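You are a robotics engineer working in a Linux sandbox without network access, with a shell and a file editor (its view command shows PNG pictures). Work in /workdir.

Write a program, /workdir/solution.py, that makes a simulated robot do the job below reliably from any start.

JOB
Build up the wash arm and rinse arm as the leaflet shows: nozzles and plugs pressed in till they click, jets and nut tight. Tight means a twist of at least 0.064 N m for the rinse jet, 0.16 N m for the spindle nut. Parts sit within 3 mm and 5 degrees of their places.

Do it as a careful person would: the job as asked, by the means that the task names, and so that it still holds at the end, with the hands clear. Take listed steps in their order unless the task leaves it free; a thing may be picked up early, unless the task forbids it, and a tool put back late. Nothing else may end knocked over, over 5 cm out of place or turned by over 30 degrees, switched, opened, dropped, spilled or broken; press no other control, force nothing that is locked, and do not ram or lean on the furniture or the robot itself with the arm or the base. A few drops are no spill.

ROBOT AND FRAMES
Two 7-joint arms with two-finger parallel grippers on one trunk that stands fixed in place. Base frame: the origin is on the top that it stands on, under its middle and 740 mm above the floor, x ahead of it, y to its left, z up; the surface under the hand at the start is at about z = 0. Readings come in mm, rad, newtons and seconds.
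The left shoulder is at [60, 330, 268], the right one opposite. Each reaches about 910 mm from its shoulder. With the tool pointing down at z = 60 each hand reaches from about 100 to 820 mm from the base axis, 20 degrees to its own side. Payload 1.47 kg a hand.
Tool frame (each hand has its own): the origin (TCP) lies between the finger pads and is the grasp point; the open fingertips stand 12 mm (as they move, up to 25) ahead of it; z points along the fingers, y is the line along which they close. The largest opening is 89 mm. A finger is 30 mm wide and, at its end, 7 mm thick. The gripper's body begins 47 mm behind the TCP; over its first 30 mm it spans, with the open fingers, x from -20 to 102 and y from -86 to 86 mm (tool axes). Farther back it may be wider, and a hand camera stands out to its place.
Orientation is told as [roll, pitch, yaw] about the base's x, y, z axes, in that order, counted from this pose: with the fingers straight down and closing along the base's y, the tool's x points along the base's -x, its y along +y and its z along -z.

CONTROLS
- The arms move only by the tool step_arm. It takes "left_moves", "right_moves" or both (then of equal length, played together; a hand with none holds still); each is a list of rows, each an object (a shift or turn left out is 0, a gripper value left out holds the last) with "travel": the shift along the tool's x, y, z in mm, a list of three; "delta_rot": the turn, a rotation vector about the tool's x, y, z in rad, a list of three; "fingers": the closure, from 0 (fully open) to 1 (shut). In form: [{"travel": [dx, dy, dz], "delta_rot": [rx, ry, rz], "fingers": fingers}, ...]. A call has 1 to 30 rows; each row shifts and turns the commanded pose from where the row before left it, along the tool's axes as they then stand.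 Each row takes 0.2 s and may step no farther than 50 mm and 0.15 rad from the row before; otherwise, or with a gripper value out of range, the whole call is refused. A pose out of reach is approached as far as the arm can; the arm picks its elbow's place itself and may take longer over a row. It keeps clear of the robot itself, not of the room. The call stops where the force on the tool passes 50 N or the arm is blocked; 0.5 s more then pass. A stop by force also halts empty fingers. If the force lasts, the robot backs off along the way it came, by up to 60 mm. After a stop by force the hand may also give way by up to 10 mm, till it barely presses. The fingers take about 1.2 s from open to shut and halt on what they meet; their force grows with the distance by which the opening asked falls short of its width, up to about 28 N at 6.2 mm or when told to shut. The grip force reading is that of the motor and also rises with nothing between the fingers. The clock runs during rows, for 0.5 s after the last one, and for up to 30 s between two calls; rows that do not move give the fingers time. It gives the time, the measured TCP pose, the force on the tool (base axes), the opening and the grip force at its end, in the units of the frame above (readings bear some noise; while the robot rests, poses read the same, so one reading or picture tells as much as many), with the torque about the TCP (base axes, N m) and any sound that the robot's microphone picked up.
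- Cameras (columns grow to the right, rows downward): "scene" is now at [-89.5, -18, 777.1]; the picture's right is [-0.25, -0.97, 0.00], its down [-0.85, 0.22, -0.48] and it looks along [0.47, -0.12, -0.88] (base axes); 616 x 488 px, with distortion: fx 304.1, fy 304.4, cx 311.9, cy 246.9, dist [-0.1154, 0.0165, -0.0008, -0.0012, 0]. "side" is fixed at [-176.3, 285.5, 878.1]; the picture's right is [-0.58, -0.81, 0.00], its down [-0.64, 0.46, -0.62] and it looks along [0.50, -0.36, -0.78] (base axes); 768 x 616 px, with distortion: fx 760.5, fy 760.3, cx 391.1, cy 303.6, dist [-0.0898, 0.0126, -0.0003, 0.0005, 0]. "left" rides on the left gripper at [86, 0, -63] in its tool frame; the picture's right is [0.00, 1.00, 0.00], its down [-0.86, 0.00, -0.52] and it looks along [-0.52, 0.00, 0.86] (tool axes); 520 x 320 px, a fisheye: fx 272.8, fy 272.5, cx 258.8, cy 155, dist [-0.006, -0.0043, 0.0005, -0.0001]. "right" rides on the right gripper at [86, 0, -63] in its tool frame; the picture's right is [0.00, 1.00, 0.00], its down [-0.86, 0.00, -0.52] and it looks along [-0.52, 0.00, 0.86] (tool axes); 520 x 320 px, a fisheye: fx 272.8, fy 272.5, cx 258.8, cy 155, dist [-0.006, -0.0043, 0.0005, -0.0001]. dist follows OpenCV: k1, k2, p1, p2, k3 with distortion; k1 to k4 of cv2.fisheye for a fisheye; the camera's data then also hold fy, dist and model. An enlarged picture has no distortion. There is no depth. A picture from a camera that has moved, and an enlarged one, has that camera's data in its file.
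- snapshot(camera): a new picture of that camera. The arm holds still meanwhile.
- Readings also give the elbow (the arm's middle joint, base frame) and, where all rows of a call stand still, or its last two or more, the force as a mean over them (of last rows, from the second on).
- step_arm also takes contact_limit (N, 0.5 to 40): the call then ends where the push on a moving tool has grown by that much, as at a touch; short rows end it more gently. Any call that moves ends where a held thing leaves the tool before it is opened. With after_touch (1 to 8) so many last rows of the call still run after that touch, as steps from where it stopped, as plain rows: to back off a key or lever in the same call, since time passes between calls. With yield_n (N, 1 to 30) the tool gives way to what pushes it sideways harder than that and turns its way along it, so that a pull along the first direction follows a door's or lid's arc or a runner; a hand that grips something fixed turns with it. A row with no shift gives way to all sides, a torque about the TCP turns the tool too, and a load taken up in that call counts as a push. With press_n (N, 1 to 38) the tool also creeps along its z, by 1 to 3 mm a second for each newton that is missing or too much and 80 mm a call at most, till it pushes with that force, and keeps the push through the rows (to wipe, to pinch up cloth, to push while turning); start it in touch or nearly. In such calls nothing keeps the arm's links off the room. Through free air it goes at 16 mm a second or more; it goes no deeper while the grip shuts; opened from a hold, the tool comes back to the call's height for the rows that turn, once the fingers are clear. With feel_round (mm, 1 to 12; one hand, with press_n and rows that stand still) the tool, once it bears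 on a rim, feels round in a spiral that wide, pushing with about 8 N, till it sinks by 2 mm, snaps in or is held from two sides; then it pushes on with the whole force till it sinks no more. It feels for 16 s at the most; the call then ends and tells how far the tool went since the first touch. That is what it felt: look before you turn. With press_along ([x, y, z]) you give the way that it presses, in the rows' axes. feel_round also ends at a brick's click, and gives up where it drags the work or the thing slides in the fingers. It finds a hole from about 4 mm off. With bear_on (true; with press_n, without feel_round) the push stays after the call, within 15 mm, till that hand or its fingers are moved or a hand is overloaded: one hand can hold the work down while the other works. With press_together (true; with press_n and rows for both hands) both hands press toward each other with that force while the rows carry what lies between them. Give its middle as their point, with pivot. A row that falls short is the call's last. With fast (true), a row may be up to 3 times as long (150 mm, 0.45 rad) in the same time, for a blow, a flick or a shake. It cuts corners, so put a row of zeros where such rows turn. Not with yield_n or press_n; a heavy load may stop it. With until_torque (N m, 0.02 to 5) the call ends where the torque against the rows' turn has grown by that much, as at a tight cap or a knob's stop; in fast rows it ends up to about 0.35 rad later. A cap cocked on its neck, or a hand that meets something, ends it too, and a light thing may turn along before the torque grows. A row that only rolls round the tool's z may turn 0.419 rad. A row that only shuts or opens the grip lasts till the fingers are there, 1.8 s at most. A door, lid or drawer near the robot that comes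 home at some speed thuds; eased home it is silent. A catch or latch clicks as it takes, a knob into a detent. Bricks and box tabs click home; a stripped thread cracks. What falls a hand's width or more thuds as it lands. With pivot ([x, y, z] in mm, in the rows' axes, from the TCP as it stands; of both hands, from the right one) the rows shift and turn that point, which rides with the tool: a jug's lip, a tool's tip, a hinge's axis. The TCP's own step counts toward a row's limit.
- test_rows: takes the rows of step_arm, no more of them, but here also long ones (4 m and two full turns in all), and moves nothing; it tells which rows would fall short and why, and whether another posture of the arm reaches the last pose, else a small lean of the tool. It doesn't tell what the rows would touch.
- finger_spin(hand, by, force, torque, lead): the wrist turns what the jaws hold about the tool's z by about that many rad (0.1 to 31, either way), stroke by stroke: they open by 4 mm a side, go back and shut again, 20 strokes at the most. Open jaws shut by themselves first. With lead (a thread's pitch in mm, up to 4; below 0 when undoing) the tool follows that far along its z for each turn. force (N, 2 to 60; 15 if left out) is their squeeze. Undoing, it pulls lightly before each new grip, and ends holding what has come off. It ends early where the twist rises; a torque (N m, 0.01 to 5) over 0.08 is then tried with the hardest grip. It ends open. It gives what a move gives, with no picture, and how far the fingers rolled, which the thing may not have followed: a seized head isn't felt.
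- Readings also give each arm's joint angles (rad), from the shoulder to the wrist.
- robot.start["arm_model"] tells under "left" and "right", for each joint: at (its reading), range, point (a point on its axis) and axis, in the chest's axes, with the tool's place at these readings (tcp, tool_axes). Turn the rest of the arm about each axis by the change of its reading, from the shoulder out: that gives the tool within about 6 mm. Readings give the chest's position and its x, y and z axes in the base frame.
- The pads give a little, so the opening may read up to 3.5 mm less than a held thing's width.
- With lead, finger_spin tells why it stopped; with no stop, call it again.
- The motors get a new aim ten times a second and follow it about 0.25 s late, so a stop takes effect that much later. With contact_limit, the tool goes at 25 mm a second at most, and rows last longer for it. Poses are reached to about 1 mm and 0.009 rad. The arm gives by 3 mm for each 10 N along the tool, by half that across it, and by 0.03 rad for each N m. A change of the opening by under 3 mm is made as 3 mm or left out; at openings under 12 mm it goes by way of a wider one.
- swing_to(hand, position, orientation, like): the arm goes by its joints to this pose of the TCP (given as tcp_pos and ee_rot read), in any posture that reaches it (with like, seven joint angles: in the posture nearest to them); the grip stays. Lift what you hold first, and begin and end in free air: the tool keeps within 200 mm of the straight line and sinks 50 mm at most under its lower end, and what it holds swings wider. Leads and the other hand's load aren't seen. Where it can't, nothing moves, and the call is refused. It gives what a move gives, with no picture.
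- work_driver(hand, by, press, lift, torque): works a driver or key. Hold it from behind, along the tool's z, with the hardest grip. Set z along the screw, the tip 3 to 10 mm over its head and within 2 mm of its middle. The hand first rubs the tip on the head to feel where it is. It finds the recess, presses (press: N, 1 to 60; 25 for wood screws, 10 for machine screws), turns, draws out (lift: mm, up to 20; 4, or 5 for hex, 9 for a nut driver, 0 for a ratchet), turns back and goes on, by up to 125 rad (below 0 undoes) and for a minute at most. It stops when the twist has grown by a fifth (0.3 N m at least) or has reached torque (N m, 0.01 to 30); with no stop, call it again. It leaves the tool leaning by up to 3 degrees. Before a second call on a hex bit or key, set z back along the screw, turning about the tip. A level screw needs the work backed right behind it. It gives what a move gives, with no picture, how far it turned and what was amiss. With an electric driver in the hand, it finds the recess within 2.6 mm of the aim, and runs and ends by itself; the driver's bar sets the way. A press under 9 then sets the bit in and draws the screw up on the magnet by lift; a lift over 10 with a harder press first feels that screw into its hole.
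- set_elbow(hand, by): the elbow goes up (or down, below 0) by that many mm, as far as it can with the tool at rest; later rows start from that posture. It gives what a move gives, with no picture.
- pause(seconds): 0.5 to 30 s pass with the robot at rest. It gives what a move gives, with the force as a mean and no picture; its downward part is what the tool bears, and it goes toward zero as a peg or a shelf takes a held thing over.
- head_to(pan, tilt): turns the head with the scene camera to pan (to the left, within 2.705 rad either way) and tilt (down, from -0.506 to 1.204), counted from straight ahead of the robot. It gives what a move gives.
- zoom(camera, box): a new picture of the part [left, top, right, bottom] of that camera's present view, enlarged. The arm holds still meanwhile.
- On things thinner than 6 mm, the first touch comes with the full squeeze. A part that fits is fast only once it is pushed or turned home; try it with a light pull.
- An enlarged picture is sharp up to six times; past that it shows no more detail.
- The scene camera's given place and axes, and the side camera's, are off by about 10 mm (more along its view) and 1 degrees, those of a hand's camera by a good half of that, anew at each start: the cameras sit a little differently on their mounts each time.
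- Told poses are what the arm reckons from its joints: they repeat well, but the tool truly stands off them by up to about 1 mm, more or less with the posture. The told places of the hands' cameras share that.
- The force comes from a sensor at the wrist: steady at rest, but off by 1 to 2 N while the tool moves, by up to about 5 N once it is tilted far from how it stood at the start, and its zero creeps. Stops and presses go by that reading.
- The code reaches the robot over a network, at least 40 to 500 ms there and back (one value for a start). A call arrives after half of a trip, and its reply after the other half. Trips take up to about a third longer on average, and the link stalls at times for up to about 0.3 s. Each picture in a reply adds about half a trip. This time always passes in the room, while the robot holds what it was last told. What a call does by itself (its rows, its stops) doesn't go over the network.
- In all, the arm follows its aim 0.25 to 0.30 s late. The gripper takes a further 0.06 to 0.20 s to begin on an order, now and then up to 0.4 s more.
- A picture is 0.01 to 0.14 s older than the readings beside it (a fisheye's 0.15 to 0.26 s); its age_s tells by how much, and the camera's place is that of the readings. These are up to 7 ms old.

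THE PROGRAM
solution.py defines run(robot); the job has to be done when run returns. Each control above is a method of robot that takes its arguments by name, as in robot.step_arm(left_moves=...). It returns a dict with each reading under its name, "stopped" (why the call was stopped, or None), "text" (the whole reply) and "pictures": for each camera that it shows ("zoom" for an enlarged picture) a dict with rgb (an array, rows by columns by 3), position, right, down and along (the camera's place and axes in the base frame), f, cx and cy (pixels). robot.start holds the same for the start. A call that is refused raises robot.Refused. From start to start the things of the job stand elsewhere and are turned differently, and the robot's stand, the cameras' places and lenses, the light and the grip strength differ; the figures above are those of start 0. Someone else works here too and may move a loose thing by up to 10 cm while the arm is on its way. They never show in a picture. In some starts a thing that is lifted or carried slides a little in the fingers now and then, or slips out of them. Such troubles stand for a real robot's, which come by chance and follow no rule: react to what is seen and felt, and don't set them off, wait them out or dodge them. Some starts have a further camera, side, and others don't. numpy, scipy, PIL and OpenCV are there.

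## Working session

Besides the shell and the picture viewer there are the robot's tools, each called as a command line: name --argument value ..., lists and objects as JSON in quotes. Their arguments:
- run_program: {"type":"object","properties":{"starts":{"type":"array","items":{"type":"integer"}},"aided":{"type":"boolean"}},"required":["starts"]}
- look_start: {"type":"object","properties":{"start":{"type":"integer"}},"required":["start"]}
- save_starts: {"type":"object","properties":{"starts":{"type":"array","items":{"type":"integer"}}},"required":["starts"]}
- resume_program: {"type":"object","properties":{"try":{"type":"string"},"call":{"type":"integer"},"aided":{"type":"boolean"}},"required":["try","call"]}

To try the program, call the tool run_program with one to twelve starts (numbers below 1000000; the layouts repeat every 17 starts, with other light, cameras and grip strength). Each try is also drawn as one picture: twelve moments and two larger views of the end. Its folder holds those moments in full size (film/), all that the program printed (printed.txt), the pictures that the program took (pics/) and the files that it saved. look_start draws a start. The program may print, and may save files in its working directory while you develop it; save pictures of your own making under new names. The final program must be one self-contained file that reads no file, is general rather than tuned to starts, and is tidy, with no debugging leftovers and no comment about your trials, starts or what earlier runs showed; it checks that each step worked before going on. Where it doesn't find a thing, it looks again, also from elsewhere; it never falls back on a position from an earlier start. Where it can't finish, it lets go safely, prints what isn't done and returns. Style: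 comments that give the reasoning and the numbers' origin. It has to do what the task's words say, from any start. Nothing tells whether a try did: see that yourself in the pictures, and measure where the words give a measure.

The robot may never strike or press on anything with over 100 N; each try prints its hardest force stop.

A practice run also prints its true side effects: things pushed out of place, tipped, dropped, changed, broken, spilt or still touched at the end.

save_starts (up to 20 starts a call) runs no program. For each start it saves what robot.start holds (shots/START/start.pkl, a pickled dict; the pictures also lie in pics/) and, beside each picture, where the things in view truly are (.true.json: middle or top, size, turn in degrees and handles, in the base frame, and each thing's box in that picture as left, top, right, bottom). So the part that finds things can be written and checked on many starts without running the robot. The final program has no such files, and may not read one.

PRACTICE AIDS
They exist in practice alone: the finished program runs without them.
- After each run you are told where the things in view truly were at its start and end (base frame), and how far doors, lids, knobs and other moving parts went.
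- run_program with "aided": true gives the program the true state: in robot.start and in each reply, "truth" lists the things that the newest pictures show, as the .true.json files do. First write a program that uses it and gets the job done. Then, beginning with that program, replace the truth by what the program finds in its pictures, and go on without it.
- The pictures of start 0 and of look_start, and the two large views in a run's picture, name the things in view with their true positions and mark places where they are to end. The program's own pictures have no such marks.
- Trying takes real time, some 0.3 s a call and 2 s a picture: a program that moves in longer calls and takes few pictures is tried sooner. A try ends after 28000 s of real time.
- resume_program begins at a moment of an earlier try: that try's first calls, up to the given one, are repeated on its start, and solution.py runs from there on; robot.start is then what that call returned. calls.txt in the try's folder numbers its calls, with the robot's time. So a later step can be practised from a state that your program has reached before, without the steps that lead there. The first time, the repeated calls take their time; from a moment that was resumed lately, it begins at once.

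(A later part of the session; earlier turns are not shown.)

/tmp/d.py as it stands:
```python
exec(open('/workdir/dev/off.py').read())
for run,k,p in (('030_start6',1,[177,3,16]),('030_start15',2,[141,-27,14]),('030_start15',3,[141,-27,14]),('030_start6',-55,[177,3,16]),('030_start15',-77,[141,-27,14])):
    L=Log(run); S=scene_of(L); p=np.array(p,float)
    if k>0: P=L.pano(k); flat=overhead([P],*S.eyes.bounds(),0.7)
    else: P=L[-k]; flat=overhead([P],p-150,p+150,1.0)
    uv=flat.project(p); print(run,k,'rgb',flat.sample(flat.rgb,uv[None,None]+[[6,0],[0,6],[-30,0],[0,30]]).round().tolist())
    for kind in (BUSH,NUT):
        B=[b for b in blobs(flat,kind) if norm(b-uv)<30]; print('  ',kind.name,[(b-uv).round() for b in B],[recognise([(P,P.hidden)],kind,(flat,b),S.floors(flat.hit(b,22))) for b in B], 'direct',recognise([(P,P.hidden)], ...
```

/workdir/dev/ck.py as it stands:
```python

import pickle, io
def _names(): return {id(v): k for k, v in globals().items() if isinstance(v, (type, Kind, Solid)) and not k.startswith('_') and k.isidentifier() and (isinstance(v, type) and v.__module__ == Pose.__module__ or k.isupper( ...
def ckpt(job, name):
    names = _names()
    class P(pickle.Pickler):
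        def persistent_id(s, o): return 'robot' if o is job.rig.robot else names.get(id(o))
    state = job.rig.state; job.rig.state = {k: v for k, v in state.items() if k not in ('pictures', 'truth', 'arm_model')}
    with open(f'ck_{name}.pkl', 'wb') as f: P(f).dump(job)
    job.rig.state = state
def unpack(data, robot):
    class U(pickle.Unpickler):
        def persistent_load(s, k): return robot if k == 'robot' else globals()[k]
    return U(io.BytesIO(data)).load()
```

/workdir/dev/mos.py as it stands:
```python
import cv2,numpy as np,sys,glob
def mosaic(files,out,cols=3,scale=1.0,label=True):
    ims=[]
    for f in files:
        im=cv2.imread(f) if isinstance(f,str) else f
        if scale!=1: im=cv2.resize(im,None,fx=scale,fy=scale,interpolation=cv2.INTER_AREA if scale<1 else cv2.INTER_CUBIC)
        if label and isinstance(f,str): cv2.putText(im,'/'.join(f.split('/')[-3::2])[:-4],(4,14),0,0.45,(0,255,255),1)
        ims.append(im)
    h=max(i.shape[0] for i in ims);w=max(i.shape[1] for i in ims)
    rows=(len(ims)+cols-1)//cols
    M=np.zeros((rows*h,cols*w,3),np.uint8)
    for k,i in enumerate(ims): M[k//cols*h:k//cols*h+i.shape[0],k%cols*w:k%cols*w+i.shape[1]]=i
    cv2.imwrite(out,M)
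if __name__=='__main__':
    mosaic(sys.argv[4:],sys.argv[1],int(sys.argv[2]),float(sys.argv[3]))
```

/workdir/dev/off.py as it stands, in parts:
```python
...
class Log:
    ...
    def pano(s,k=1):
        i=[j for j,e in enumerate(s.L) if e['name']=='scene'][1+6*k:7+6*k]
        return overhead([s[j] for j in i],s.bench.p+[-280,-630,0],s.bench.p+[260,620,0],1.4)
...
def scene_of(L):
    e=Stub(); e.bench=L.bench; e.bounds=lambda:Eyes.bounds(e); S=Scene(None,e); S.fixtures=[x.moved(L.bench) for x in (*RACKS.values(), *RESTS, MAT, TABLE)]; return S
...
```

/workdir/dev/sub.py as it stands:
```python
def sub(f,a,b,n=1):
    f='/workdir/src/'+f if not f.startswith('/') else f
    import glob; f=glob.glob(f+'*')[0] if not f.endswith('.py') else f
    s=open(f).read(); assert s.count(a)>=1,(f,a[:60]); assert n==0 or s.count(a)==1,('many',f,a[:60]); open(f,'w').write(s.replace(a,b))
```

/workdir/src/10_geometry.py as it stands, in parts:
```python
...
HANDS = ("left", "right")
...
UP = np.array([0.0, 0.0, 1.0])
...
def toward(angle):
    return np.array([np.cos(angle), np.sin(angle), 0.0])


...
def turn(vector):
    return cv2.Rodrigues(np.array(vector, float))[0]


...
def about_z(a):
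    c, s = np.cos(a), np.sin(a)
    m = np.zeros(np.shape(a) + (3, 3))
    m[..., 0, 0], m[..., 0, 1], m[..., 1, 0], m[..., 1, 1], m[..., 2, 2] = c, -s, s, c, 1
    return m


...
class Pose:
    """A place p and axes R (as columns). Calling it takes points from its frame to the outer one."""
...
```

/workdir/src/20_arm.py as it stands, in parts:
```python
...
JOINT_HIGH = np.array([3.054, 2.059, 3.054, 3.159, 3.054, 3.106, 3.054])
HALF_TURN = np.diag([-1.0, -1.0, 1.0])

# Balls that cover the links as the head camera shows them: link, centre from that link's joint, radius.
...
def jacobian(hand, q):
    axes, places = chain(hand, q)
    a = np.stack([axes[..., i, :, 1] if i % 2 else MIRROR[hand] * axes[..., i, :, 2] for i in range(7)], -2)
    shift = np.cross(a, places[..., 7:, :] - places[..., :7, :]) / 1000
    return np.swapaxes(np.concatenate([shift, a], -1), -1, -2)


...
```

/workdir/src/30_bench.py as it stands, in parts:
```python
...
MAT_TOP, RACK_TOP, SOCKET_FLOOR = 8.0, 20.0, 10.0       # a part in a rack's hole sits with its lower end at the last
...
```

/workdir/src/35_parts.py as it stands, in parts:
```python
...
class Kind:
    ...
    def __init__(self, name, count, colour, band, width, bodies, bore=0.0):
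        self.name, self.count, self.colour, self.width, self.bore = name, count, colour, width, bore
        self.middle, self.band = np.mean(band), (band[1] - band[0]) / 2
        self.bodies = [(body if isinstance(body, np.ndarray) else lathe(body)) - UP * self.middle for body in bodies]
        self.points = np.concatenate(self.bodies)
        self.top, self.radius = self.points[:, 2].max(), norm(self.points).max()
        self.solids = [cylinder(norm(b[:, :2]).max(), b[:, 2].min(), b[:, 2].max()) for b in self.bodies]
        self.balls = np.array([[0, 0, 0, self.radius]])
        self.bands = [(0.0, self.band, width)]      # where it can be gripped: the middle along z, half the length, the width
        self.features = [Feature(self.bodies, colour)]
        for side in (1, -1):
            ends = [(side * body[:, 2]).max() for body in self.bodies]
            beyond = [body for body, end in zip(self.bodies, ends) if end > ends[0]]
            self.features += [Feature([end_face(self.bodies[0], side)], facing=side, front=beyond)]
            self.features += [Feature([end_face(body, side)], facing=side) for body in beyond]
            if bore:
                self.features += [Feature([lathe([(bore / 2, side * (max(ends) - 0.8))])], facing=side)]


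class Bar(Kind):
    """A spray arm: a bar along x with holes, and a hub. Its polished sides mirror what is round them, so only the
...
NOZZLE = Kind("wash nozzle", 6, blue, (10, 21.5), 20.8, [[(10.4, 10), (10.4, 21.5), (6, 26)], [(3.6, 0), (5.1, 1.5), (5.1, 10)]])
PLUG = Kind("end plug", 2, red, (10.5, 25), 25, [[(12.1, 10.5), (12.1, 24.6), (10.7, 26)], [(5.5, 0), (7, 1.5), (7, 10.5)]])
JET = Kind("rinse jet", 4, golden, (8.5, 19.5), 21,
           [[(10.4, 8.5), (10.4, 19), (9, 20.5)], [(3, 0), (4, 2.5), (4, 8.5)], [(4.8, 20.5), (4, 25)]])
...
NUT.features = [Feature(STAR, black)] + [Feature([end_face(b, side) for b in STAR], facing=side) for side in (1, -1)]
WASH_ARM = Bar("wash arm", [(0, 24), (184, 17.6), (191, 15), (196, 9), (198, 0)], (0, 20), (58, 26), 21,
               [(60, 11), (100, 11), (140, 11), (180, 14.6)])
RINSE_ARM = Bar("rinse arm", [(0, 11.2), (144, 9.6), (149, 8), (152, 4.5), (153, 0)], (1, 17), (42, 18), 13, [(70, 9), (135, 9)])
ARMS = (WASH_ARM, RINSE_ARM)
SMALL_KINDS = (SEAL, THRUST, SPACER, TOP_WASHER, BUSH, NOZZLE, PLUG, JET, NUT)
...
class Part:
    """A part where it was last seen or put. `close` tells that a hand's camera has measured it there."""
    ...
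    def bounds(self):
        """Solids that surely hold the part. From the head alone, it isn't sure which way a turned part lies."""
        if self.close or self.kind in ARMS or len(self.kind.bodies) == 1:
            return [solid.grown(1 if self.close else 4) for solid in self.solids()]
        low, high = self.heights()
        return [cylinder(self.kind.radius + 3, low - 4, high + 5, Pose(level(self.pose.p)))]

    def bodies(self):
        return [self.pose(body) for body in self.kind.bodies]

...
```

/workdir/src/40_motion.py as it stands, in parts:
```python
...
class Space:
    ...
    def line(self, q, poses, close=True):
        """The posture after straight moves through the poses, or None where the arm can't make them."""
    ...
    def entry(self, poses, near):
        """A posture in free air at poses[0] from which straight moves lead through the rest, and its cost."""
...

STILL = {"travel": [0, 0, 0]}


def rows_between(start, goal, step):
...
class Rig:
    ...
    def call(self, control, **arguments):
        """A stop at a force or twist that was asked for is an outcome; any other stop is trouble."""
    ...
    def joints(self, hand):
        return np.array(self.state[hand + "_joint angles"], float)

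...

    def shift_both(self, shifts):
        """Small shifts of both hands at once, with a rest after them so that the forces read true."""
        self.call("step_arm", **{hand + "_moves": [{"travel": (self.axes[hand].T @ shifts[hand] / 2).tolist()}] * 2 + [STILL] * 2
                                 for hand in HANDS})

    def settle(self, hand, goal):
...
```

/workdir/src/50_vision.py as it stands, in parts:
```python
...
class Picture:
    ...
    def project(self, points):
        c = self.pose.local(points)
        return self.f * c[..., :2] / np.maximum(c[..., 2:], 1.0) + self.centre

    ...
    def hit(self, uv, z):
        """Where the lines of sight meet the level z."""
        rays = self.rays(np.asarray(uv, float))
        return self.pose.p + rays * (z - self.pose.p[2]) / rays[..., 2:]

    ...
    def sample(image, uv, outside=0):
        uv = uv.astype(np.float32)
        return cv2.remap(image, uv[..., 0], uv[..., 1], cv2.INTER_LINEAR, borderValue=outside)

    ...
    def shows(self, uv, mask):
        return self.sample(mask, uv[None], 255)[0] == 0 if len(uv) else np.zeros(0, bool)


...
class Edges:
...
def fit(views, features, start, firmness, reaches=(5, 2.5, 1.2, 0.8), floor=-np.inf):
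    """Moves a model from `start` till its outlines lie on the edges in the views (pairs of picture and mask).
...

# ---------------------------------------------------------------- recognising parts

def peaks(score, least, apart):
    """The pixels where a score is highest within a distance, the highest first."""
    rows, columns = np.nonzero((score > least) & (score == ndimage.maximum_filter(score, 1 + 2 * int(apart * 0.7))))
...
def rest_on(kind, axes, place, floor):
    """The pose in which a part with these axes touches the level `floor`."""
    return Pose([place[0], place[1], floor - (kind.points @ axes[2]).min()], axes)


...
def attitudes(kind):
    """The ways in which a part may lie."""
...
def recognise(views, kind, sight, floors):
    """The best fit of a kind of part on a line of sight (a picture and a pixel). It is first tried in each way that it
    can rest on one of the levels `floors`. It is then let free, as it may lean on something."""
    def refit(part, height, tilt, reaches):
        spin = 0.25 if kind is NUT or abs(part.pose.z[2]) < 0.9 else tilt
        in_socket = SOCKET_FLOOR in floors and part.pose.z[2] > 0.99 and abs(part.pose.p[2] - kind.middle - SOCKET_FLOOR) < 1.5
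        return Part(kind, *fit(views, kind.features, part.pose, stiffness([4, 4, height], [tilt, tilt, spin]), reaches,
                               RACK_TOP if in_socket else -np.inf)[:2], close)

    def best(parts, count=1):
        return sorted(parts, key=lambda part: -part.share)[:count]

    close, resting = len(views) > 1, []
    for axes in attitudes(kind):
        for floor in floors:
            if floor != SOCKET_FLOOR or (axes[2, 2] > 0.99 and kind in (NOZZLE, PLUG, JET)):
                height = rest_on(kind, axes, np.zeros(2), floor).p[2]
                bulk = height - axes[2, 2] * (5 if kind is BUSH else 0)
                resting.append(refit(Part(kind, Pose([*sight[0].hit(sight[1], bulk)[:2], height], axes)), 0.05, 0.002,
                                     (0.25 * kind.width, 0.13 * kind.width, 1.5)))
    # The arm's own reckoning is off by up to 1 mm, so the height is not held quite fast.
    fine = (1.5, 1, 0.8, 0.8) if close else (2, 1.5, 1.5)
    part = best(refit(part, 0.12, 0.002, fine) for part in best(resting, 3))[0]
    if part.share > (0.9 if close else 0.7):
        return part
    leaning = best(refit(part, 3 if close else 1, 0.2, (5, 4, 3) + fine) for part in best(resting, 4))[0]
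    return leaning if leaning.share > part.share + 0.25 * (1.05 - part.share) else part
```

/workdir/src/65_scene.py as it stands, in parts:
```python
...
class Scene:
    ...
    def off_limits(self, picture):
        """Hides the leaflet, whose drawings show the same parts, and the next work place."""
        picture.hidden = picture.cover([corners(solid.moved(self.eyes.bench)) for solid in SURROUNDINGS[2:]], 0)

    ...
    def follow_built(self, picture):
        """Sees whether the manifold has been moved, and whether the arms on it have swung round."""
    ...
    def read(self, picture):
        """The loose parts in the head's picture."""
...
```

```bash
cd /workdir && grep -h -E "spin|centre" runs/030_start4/trace.txt | cut -c1-150 | head -60; grep -h -B12 -A3 -m1 "spin " runs/030_start14/trace.txt | cut -c1-170
```

```text
[137]   centre [ 3.05 -2.77] off [-0.35 -0.08 91.9 ]
[140]   centre [ 3.02 -2.58] off [-0.53  0.04 91.9 ]
[263]   centre [ 4.82 -3.59] off [-0.44  0.94  5.54]
[266]   centre [ 5.97 -3.05] off [-0.57 -0.52  5.54]
[308]   centre [ 1.9  -3.86] off [-0.01  0.23 79.14]
[311]   centre [ 2.51 -3.32] off [-0.41  0.18 79.14]
[1102]   centre [ 2.28 -2.95] off [-0.04  0.66 48.8 ]
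[1105]   centre [ 4.21 -1.74] off [ 0.53 -0.44 48.8 ]
[1138]   centre [ 1.63 -2.7 ] off [ 0.58  0.53 32.55]
[1141]   centre [ 0.76 -4.31] off [-1.18  0.71 32.55]
[1185]    spin 17.977 7 [-0.85 -1.21  1.2 ]
[1186]    STOP finger_spin the twist at the wrist rose to the torque asked for
[1186]    spin 2.426 3 [-1.25 -1.01  0.4 ]
[1242]    STOP finger_spin the twist at the wrist rose to the torque asked for
[1242]    spin 18.884 9 [ 0.55  0.5  -0.02]
[1286]    spin 17.628 7 [ 0.22 -0.93  2.22]
[1287]    STOP finger_spin the twist at the wrist rose to the torque asked for
[1287]    spin 2.426 3 [ 0.32 -0.93  1.32]
[1362]    STOP finger_spin the twist at the wrist rose to the torque asked for
[1362]    spin 18.989 8 [-1.5   0.7   0.08]
[1392]   centre [ 2.44 -2.81] off [-0.67 -0.23 14.36]
[1395]   centre [ 4.06 -1.79] off [ 0.37 -0.68 14.36]
[1403] ===== spindle nut t 2622 real 4673 cpu 70 None
[1425]    spin 17.802 7 [ 0.67 -0.43  7.51]
[1426]    spin 15.708 6 [-0.73 -0.33  5.71]
[1427]    STOP finger_spin the twist at the wrist rose to the torque asked for
[1427]    spin 4.049 4 [ 0.37 -0.73  5.31]
[1567]   refit jet[ 455.5 -194.6   22. ] t0 a6 s0.70 by [ 0.65 -0.38 -0.  ] [ 0.02 -0.02 -0.22] 0.87 pic 208
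[1570]   touched False False -0.2 [ 0.11  0.36 -0.2 ]
[1572]   grip 20.8 21 27.8 [-0.16  0.39  0.96]
[1574] take left rinse[370.7  -0.2 116. ] t0 a1 s0.62 lean 0.0 (0, 0, 19.4) spot [-135.     0.    18.5] 39.4 1.45
[1580]   refit rinse[370.7  -0.2 116. ] t0 a1 s0.62 by [-0.06 -0.16 -0.08] [ 0.04 -0.99  0.71] 0.64 pic 209
[1582]   touched False False -0.69 [ 0.35 -0.17 -0.69]
[1584]   grip 19.2 19.4 28.3 [-0.89  0.17  1.12]
[1584]   swivel [-0.04  0.99 -0.71]
[1588]   in hand [-0.31  0.01 -0.18] [-0.   -0.07  0.  ] 0.95 w 20.3 pic 210
[1588]   refit rinse[370.6  -0.3 115.9] t0 a1 s0.62 by [ 0.5   1.11 -0.  ] [0.   0.01 1.08] 0.53 pic 210
[1591]   lower 40.8 -> 13.5 False [-0.28  0.35 13.59] [0.1 0.1 0.2]
[1592]   lower 13.6 -> 0 True [-0.08  0.25  4.19] [-0.3 -0.9  0.8]
[1593]    spin 18.675 7 [ 0.12 -0.35  1.19]
[1594]    STOP finger_spin the twist at the wrist rose to the torque asked for
[1594]    spin 3.019 4 [-0.08 -0.25  0.69]
[1599]   refit jet[441.1   3.1 129.4] t0 a32 s0.70 by [-0.08 -0.33 -0.73] [ 0.62 -0.31 -0.06] 0.81 pic 211
```

```bash
cd /workdir && for s in 4 14; do grep -A24 "===== spindle nut" runs/030_start$s/trace.txt | cut -c1-190; done; grep -h -A16 "===== rinse jet" runs/030_start4/trace.txt | grep -E "lower|spin|after|feel_r" | cut -c1-190
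```

```text
[1403] ===== spindle nut t 2622 real 4673 cpu 70 None
[1409] inspect [ 447.66 -208.71   14.25] [nut[ 436.9 -203.2   27. ] t0 a43 s0.76]
[1409] take right nut[ 436.9 -203.2   27. ] t0 a43 s0.76 lean 0.0 (0, 0, 35.7) spot [ 0.    0.   20.04] 47.7 1.09
[1413]   refit nut[ 436.9 -203.2   27. ] t0 a43 s0.76 by [0.17 0.17 0.  ] [-0.02  0.06  0.16] 0.8 pic 202
[1415]   touched False False -0.22 [-0.04  0.5  -0.22]
[1417]   grip 36.0 35.7 27.9 [ 0.06 -0.02  0.25]
[1422]   in hand [ 0.5  -0.37 -0.51] [-0.04  0.1   0.02] 0.88 w 36.0 pic 203
[1422]   refit manifold[304.1 -62.2   0. ] t0 a-6 s0.68 by [-0.22 -0.28  0.  ] [-0.    0.   -0.01] 1.0 pic 203
[1423]   lower 39.0 -> 18 False [-0.43  0.07 18.11] [ 0.1 -0.1 -0.4]
[1424]   lower 18.1 -> 0 True [-0.33  0.27  8.81] [ 0.1 -0.1  0. ]
[1425]    spin 17.802 7 [ 0.67 -0.43  7.51]
[1426]    spin 15.708 6 [-0.73 -0.33  5.71]
[1427]    STOP finger_spin the twist at the wrist rose to the torque asked for
[1427]    spin 4.049 4 [ 0.37 -0.73  5.31]
[1432]   refit nut[303.9 -62.5 151.8] t0 a54 s0.76 by [ 0.16 -0.04  2.33] [-0.07 -0.61  3.36] 0.91 pic 204
[1440]   refit manifold[303.9 -62.5   0. ] t0 a-6 s0.68 by [-0.85 -1.05  0.  ] [-0.07  0.05  0.14] 0.86 pic -1
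[1440]   swing rinse[304.7 -62.9 115.6] t0 a-6 s0.75 0.30754575345019214 0.7096613738093428
[1440]   swing wash[302.3 -61.5  69.1] t0 a85 s0.88 0.5512148611642199 0.838851127324302
[1440] survey manifold[303.9 -62.5   0. ] t0 a-6 s0.68 []
[1440] END t 2835.0 real 5049 cpu 75
[1820] ===== spindle nut t 2973 real 5547 cpu 96 None
[1826] inspect [ 509.07 -246.51   26.75] [nut[ 507.3 -245.5   27. ] t0 a9 s0.86]
[1826] take right nut[ 507.3 -245.5   27. ] t0 a9 s0.86 lean 0.0 (0, 0, 35.7) spot [ 0.    0.   20.04] 47.7 1.06
[1830]   refit nut[ 507.3 -245.5   27. ] t0 a9 s0.86 by [ 0.18 -0.32  0.  ] [ 0.05  0.01 -0.01] 0.86 pic 237
[1835]   touched False False -0.22 [-0.34 -0.57 -0.02]
[1837]   grip 35.5 35.7 27.8 [-0.37  0.36  1.23]
[1842]   in hand [ 0.04  0.54 -0.99] [0.01 0.21 0.  ] 0.83 w 35.5 pic 238
[1842]   refit manifold[370.5   1.3  -0. ] t0 a1 s0.79 by [-0.05 -0.61  0.  ] [ 0. -0.  0.] 1.0 pic 238
[1844]   lower 40.1 -> 18 False [ 0.63 -0.1  17.51] [-0.3  0.5  0.3]
[1846]   lower 17.5 -> 0 True [0.83 0.   8.71] [2.5 1.3 1.3]
[1847]    spin 20.246 7 [-0.17 -0.2   5.01]
[1848]    spin 15.708 6 [-0.07  0.9   2.11]
[1849]    STOP finger_spin the twist at the wrist rose to the torque asked for
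[1849]    spin 1.501 3 [-0.07  0.1   1.31]
[1854]   refit nut[370.5   0.7 151.8] t0 a61 s0.86 by [-0.12  0.45  2.38] [ 0.71 -0.64  1.62] 0.93 pic 239
[1862]   refit manifold[370.5   0.7  -0. ] t0 a1 s0.79 by [-0.72  0.5   0.  ] [ 0.02  0.04 -0.1 ] 0.81 pic -1
[1862]   swing rinse[370.6   1.3 115.7] t0 a1 s0.62 -0.5061615263374039 0.6761189068657274
[1862]   swing wash[370.2   0.   69.3] t0 a90 s0.78 -0.05529854661331254 0.8547118956053241
[1862] survey manifold[370.5   0.7  -0. ] t0 a1 s0.79 []
[1862] END t 3169.6 real 5928 cpu 101
[1183]   lower 39.5 -> 13.5 False [-0.15  0.59 13.8 ] [ 0.2  0.  -0.3]
[1184]   lower 13.8 -> 0 True [-0.15  0.09  4.1 ] [-0.1 -1.   0.4]
[1185]    spin 17.977 7 [-0.85 -1.21  1.2 ]
[1240]   lower 40.4 -> 13.5 False [ 0.05  0.4  13.38] [-0.1 -0.1 -0.3]
[1241]   lower 13.4 -> 0 True [0.45 0.3  2.68] [ 0.7 -0.1  1.1]
[1284]   lower 39.8 -> 13.5 False [ 0.22 -0.03 13.42] [ 0.  -0.1 -0.2]
[1285]   lower 13.4 -> 0 True [-0.38 -0.13  4.52] [-0.5 -0.1 -0.2]
[1286]    spin 17.628 7 [ 0.22 -0.93  2.22]
[1287]    STOP finger_spin the twist at the wrist rose to the torque asked for
[1331]   lower 50.4 -> 8 False [0.42 0.07 7.63] [ 0.1 -0.2 -0.2]
[1332]   lower 7.6 -> -6 True [ 0.22 -0.03  0.33] [-0.1 -0.2  0.9]
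```

```bash
cd /workdir && cp -r src /tmp/src_030 && cat > /tmp/e1.py <<'EOF'
exec(open('/workdir/dev/sub.py').read())
# parts
sub('35','''RINSE_ARM = Bar("rinse arm", [(0, 11.2), (144, 9.6), (149, 8), (152, 4.5), (153, 0)], (1, 17), (42, 18), 13, [(70, 9), (135, 9)])''',
 '''RINSE_ARM = Bar("rinse arm", [(0, 11.2), (145.5, 9.6), (150.5, 8), (153.5, 4.5), (154.5, 0)], (3, 15), (42, 18), 13,
                [(70, 9), (135, 9)])''')
sub('35','(184, 17.6), (191, 15), (196, 9), (198, 0)]','(185, 17.6), (192, 15), (197.5, 9), (199.5, 0)]')
sub('35','''        self.balls = np.array([[0, 0, 0, self.radius]])
''','''        self.balls = np.array([[0, 0, 0, self.radius]])
        # How far along z the middle of its outline lies.
        self.bulk = np.average([s.pose.p[2] for s in self.solids], weights=[s.half[0] * s.half[2] for s in self.solids])
''')
sub('35','''        if self.close or self.kind in ARMS or len(self.kind.bodies) == 1:''','''        if self.close or self.kind in ARMS or len(self.kind.bodies) == 1:''')
# arm
sub('20','''HALF_TURN = np.diag([-1.0, -1.0, 1.0])
''','''JOINT_SPRINGS = np.array([2400.0, 1240, 530, 730, 430, 660, 1600])      # N m/rad, from how the joints' readings give under a push
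TOOL_GIVE = np.diag([0.15, 0.15, 0.3])                                  # mm/N in the tool's axes, on top of the joints' give
HALF_TURN = np.diag([-1.0, -1.0, 1.0])
''')
# motion
sub('40','''    def shift_both(self, shifts):
        """Small shifts of both hands at once, with a rest after them so that the forces read true."""
        self.call("step_arm", **{hand + "_moves": [{"travel": (self.axes[hand].T @ shifts[hand] / 2).tolist()}] * 2 + [STILL] * 2
                                 for hand in HANDS})
''','''    def nudge(self, changes):
        """For each hand, changes the force on the tool by a first vector and shifts it by a second. A pushed arm also
        gives sideways and tilts, which jams a peg, so that is made up for. A rest follows, so that the forces read true."""
        moves = {}
        for hand, (force, shift) in changes.items():
            J, axes = jacobian(hand, self.joints(hand)), self.axes[hand]
            give = J / JOINT_SPRINGS @ J[:3].T @ force
            travel = axes.T @ (shift - 1000 * give[:3]) - TOOL_GIVE @ axes.T @ force
            moves[hand + "_moves"] = [{"travel": (travel / 2).tolist(), "delta_rot": (-axes.T @ give[3:] / 2).tolist()}] * 2 + [STILL] * 2
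        self.call("step_arm", **moves)

    def roll_room(self, hand, angle):
        """The rows that roll the tool about its own axis by an angle, or by as much of it as the arm has room for."""
        space, q, tool, rows = self.space(hand), self.joints(hand), self.pose(hand), []
        step = float(np.copysign(ROLL_STEP, angle))
        while len(rows) < angle / step:
            q = space.line(q, [tool * Pose([0, 0, 0], about_z((len(rows) + 1) * step))])
            if q is None:
                break
            rows.append({"delta_rot": [0, 0, step]})
        return rows
''')
sub('40','''STILL = {"travel": [0, 0, 0]}
''','''STILL = {"travel": [0, 0, 0]}
ROLL_STEP = 0.25    # rad a row
''')
# vision
sub('50','''

# ---------------------------------------------------------------- recognising parts
''','''

def fit_widely(views, features, start, firmness, reaches, floor=-np.inf):
    """Like `fit`, without the edges. Shiny steel has false edges near the true ones, so where the fit is poor
    it is begun again from poses that are drawn as widely as the firmness allows."""
    pose, share, _ = fit(views, features, start, firmness, reaches, floor)
    if share < 0.6:
        draws = np.random.default_rng(0).multivariate_normal(np.zeros(6), 2 * np.linalg.inv(firmness), 50)
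        fits = [fit(views, features, Pose(start.p + d[:3], turn(d[3:]) @ start.R), firmness, reaches, floor) for d in draws]
        best = max(fits, key=lambda entry: entry[1])
        if best[1] > max(0.55, share + 0.1):
            return best[:2]
    return pose, share


# ---------------------------------------------------------------- recognising parts
''')
EOF
python3 /tmp/e1.py && cat /tmp/b.py
```

```text
import pickle,sys,re,numpy as np
for s in sys.argv[2:]:
    M=pickle.load(open(f'/workdir/runs/030_start{s}/moves.pkl','rb')); T={}
    for m in M:
        t=m[3].get('truth')
        if t and m[1]=='zoom':
            for th in (t if isinstance(t,list) else t['things']):
                if th['name']==sys.argv[1]+' arm': T[m[0]]=th
    for l in open(f'/workdir/runs/030_start{s}/trace.txt'):
        m=re.match(r'\[(\d+)\]\s+refit '+sys.argv[1]+r'\[(.*?)\] t(\d+) a(\S+) .* by \[(.*?)\] \[(.*?)\] (\S+)',l)
        if m and int(m[1]) in T and float(m[2].split()[2])>60:
            th=T[int(m[1])]; p=np.array(m[2].split(),float)+np.array(m[5].split(),float)
            print(s,m[1],'est',p.round(1),'rot',np.array(m[6].split(),float),m[7],'| true',th['centre'],th['yaw'],th['tilt'])
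```

```bash
cd /workdir && cat > /tmp/e2.py <<'EOF'
exec(open('/workdir/dev/sub.py').read())
s=open('/workdir/src/50_vision.py').read()
a=s.index('    close, resting = len(views) > 1, []'); b=s.index('    if part.share > (0.9 if close else 0.7):')
s=s[:a]+'''    def rested(offsets):
        for axes in attitudes(kind):
            for floor in floors:
                if floor != SOCKET_FLOOR or (axes[2, 2] > 0.99 and kind in (NOZZLE, PLUG, JET)):
                    middle = sight[0].hit(sight[1], rest_on(kind, axes, np.zeros(2), floor)(kind.bulk * UP)[2])
                    for offset in offsets:
                        yield refit(Part(kind, Pose(middle - kind.bulk * axes[:, 2] + offset, axes)), 0.05, 0.002,
                                    (0.25 * kind.width, 0.13 * kind.width, 1.5))

    close, resting = len(views) > 1, list(rested([0]))
    if kind.colour is black and best(resting)[0].share < 0.65:      # its shadow may have drawn the line of sight aside
        resting += rested([0.22 * kind.width * toward(k * np.pi / 3) for k in range(6)])
    # The arm's own reckoning is off by up to 1 mm, so the height is not held quite fast.
    fine = (1.5, 1, 0.8, 0.8) if close else (2, 1.5, 1.5)
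    part = best(refit(part, 0.12, 0.002, fine) for part in best(resting, 3))[0]
'''+s[b:]
open('/workdir/src/50_vision.py','w').write(s)
EOF
python3 /tmp/e2.py && OMP_NUM_THREADS=1 python3 /tmp/d.py
```

```text
030_start6 1 rgb [[[36.0, 37.0, 38.0], [36.0, 36.0, 39.0], [79.0, 79.0, 76.0], [67.0, 66.0, 63.0]]]Traceback (most recent call last):
  File "/tmp/d.py", line 8, in <module>
    B=[b for b in blobs(flat,kind) if norm(b-uv)<30]; print('  ',kind.name,[(b-uv).round() for b in B],[recognise([(P,P.hidden)],kind,(flat,b),S.floors(flat.hit(b,22))) for b in B], 'direct',recognise([(P,P.hidden)],kind,(flat,uv),S.floors(p)))
                                                                                                        ~~~~~~~~~^^^^^^^^^^^^^^^^^^^^^^^^^^^^^^^^^^^^^^^^^^^^^^^^^^^^^^^
  File "<string>", line 1165, in recognise
  File "<string>", line 1162, in rested
  File "<string>", line 1151, in refit
NameError: cannot access free variable 'close' where it is not associated with a value in enclosing scope. Did you mean: 'Pose'?
```

```bash
cd /workdir && python3 - <<'EOF'
exec(open('/workdir/dev/sub.py').read())
sub('50','''    close, resting = len(views) > 1, list(rested([0]))
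''','''    close = len(views) > 1
    resting = list(rested([0]))
''')
EOF
OMP_NUM_THREADS=1 python3 /tmp/d.py; cat dev/ev.py
```

```text
030_start6 1 rgb [[[36.0, 37.0, 38.0], [36.0, 36.0, 39.0], [79.0, 79.0, 76.0], [67.0, 66.0, 63.0]]]
   bearing bush [array([0., 7.])] [bush[175.5   3.2  26.5] t0 a-0 s0.70?] direct bush[175.5   3.2  26.5] t0 a-0 s0.70?
   spindle nut [array([0., 8.])] [nut[161.3   1.3   6.2] t180 a155 s0.42?] direct nut[180.5   5.5  17.8] t90 a83 s0.53?
030_start15 2 rgb [[[26.0, 26.0, 27.0], [28.0, 28.0, 29.0], [73.0, 72.0, 68.0], [0.0, 0.0, 0.0]]]
   bearing bush [array([3., 1.])] [bush[137.  -37.1  19.2] t68 a-104 s0.83?] direct bush[137.  -37.1  19.2] t68 a-104 s0.83?
   spindle nut [array([3., 1.])] [nut[138.8 -38.1  17.8] t90 a-91 s0.73?] direct nut[135.9 -22.6  17.8] t90 a88 s0.82?
030_start15 3 rgb [[[27.0, 26.0, 27.0], [28.0, 28.0, 29.0], [73.0, 73.0, 68.0], [0.0, 0.0, 0.0]]]
   bearing bush [array([3., 1.])] [bush[137.1 -37.2  19.2] t68 a-104 s0.84?] direct bush[137.1 -37.2  19.2] t68 a-104 s0.84?
   spindle nut [array([3., 1.])] [nut[138.8 -38.1  17.8] t90 a-91 s0.74?] direct nut[135.9 -22.8  17.8] t93 a87 s0.83?
030_start6 -55 rgb [[[10.0, 10.0, 9.0], [24.0, 25.0, 27.0], [58.0, 58.0, 55.0], [101.0, 101.0, 98.0]]]
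   bearing bush [array([-7., -1.])] [bush[175.3   3.4  26.5] t0 a-0 s0.78?] direct bush[175.3   3.4  26.5] t0 a-0 s0.78?
   spindle nut [array([-8., -1.])] [nut[175.   11.6  17.8] t90 a8 s0.65?] direct nut[175.1  11.7  17.8] t90 a8 s0.63?
030_start15 -77 rgb [[[19.0, 20.0, 20.0], [21.0, 22.0, 22.0], [53.0, 53.0, 49.0], [61.0, 60.0, 57.0]]]
   bearing bush [array([ 3., -1.])] [bush[138.9 -36.4  19.2] t68 a-105 s0.92?] direct bush[138.9 -36.4  19.2] t68 a-105 s0.92?
   spindle nut [array([ 4., -1.])] [nut[140.5 -37.1  17.8] t90 a-94 s0.54?] direct nut[140.5 -37.1  17.8] t90 a-94 s0.54?
# offline evaluation of inspect on data runs: python3 dev/ev.py run [show]
exec(open('/workdir/dev/off.py').read())
import os
def true_centre(p):
    k=p.kind; h=k.points[:,2]; return p.pose([0,0,(h.min()+h.max())/2])
ims=[]
for d in sorted(glob.glob('/workdir/runs/'+sys.argv[1])):
    run=os.path.basename(d); st=int(run.split('start')[1]); L=Log(run); S=scene_of(L); T=truth(st); p=L.pano()
    R=S.read(p,L.bench.p+[-280,-630,0],L.bench.p+[260,620,0]); cv2.imwrite(f'/tmp/pano{st}.png',draw(p,R))
    S.manifold=R[0]; S.loose=R[1:]
    print(run,'head:',{k.name.split()[-1]+k.name[0]:S.missing(k) for k in SMALL_KINDS if S.missing(k)},[round(r.share,2) for r in R[:3]],'min',round(min(r.share for r in R[3:]),2))
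    errs=[]
    for tag,place,i in pickle.load(open(d+'/notes.pkl','rb')):
        if tag!='small': continue
        P=[L[i],L[i+1]]; F=S.read_close(P,place); f=min(F,key=lambda f:norm(level(f.pose.p-place)),default=None); bad=True
        if f is None or norm(level(f.pose.p-place))>20: print('   none at',place)
        else:
            t=min(T,key=lambda t:norm(np.array(t['centre'])-true_centre(f))); e=true_centre(f)-t['centre']
            if norm(e)<20:
                bad=t['name']!=f.kind.name or norm(e)>2.5 or abs(t['tilt']-f.tilt())>5 or f.share<0.75; errs.append(np.r_[e,f.tilt()-t['tilt']])
                if bad: print('   ',f,'true',t['name'],t['centre'],t['tilt'])
            else:
                bad=f.share<0.75 or min(abs(f.tilt()-a) for a in (0,90,180))>4
                if bad: print('   ',f)
        if bad or len(sys.argv)>2: ims+=[cv2.resize(draw(q,F),None,fx=0.6,fy=0.6,interpolation=cv2.INTER_AREA) for q in P]
    print('   median err',np.median(errs,0),'mad',np.median(np.abs(errs),0))
if ims: mosaic(ims[:30],'/tmp/a.png',6)
```

```bash
cd /workdir && cat > /tmp/f.py <<'EOF'
exec(open('/workdir/dev/off.py').read())
import os
def filled(P,mask,part):
    pts=np.concatenate([b.mean(0)+f*(b-b.mean(0)) for b in part.bodies() for f in (0.6,0.8)])
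    uv=P.project(pts); uv=uv[P.shows(uv,mask)]
    return part.kind.colour(P.sample(P.rgb,uv[None])[0]).mean() if len(uv) else -1
for run in sys.argv[1:]:
    L=Log(run); S=scene_of(L); P=L.pano(1); S.off_limits(P); t0=time.time()
    S.follow_built(P); R=S.read(P)
    print(run,round(time.time()-t0,1),[round(r.share,2) for r in R[:2]],{k.name:c for k in SMALL_KINDS if (c:=k.count-sum(r.kind is k for r in R))})
    print('    ',[(r,round(float(filled(P,P.hidden,r)),2)) for r in R[2:] if r.kind.colour is black or r.share<0.62], 'min fill',min((round(float(filled(P,P.hidden,r)),2),r.kind.name) for r in R[2:]))
EOF
export OMP_NUM_THREADS=1; (python3 /tmp/f.py 030_start0 030_start1 030_start2 030_start3 030_start4 > /tmp/o1 &  python3 /tmp/f.py 030_start5 030_start6 030_start9 030_start14 030_start15 > /tmp/o2; wait); cat /tmp/o1 /tmp/o2
```

```text
030_start0 5.6 [0.93, 0.76] {}
     [(bush[230.5  37.8  34.5] t0 a-0 s0.86?, 1.0), (nut[ 494.  -347.5   26.7] t0 a15 s0.84?, 0.76)] min fill (0.7, 'seal ring')
030_start1 5.1 [0.95, 0.86] {}
     [(bush[206.8 -56.5  34.5] t0 a-0 s0.85?, 1.0), (nut[ 472.9 -210.3   26.8] t0 a14 s0.83?, 0.85)] min fill (0.71, 'seal ring')
030_start2 5.7 [0.93, 0.91] {}
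     [(bush[ 264.2 -175.1   34.5] t0 a-0 s0.87?, 0.91), (nut[ 421.9 -205.    14.3] t180 a153 s0.82?, 0.89)] min fill (0.7, 'seal ring')
030_start3 5.8 [0.93, 0.84] {}
     [(nut[ 487.2 -300.7   14.3] t180 a164 s0.86?, 0.88), (bush[137.7 -89.7   4.2] t180 a-180 s0.73?, 1.0)] min fill (0.71, 'seal ring')
030_start4 6.5 [0.94, 0.9] {}
     [(nut[ 447.5 -208.5   14.3] t180 a163 s0.83?, 0.89), (bush[193.5  78.2  34.5] t0 a0 s0.81?, 1.0)] min fill (0.68, 'seal ring')
030_start5 5.5 [0.94, 0.87] {}
     [(bush[377.7 -77.8  34.5] t0 a-0 s0.88?, 0.82), (nut[466.2 -89.1  26.8] t0 a27 s0.83?, 0.79)] min fill (0.7, 'seal ring')
030_start6 5.9 [0.92, 0.89] {}
     [(nut[ 500.6 -332.    26.7] t0 a2 s0.86?, 0.81), (bush[175.5   3.2  26.5] t0 a-0 s0.70?, 1.0)] min fill (0.7, 'seal ring')
030_start9 6.0 [0.92, 0.81] {}
     [(nut[ 476.8 -289.9   14.3] t180 a149 s0.86?, 0.87), (bush[ 336.2 -128.7   34.5] t0 a-0 s0.85?, 0.86), (jet[ 259.  -273.6   18.4] t90 a-94 s0.58?, 0.71)] min fill (0.7, 'seal ring')
030_start14 5.8 [0.92, 0.8] {}
     [(bush[ 314.3 -124.4   34.5] t0 a-0 s0.86?, 0.89), (nut[ 518.8 -250.9   14.3] t180 a-172 s0.83?, 0.87)] min fill (0.71, 'seal ring')
030_start15 6.3 [0.95, 0.9] {}
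     [(nut[ 477.4 -144.5   14.3] t180 a136 s0.86?, 0.89), (bush[ 315.2 -125.3   34.5] t0 a-0 s0.86?, 0.91)] min fill (0.7, 'seal ring')
```

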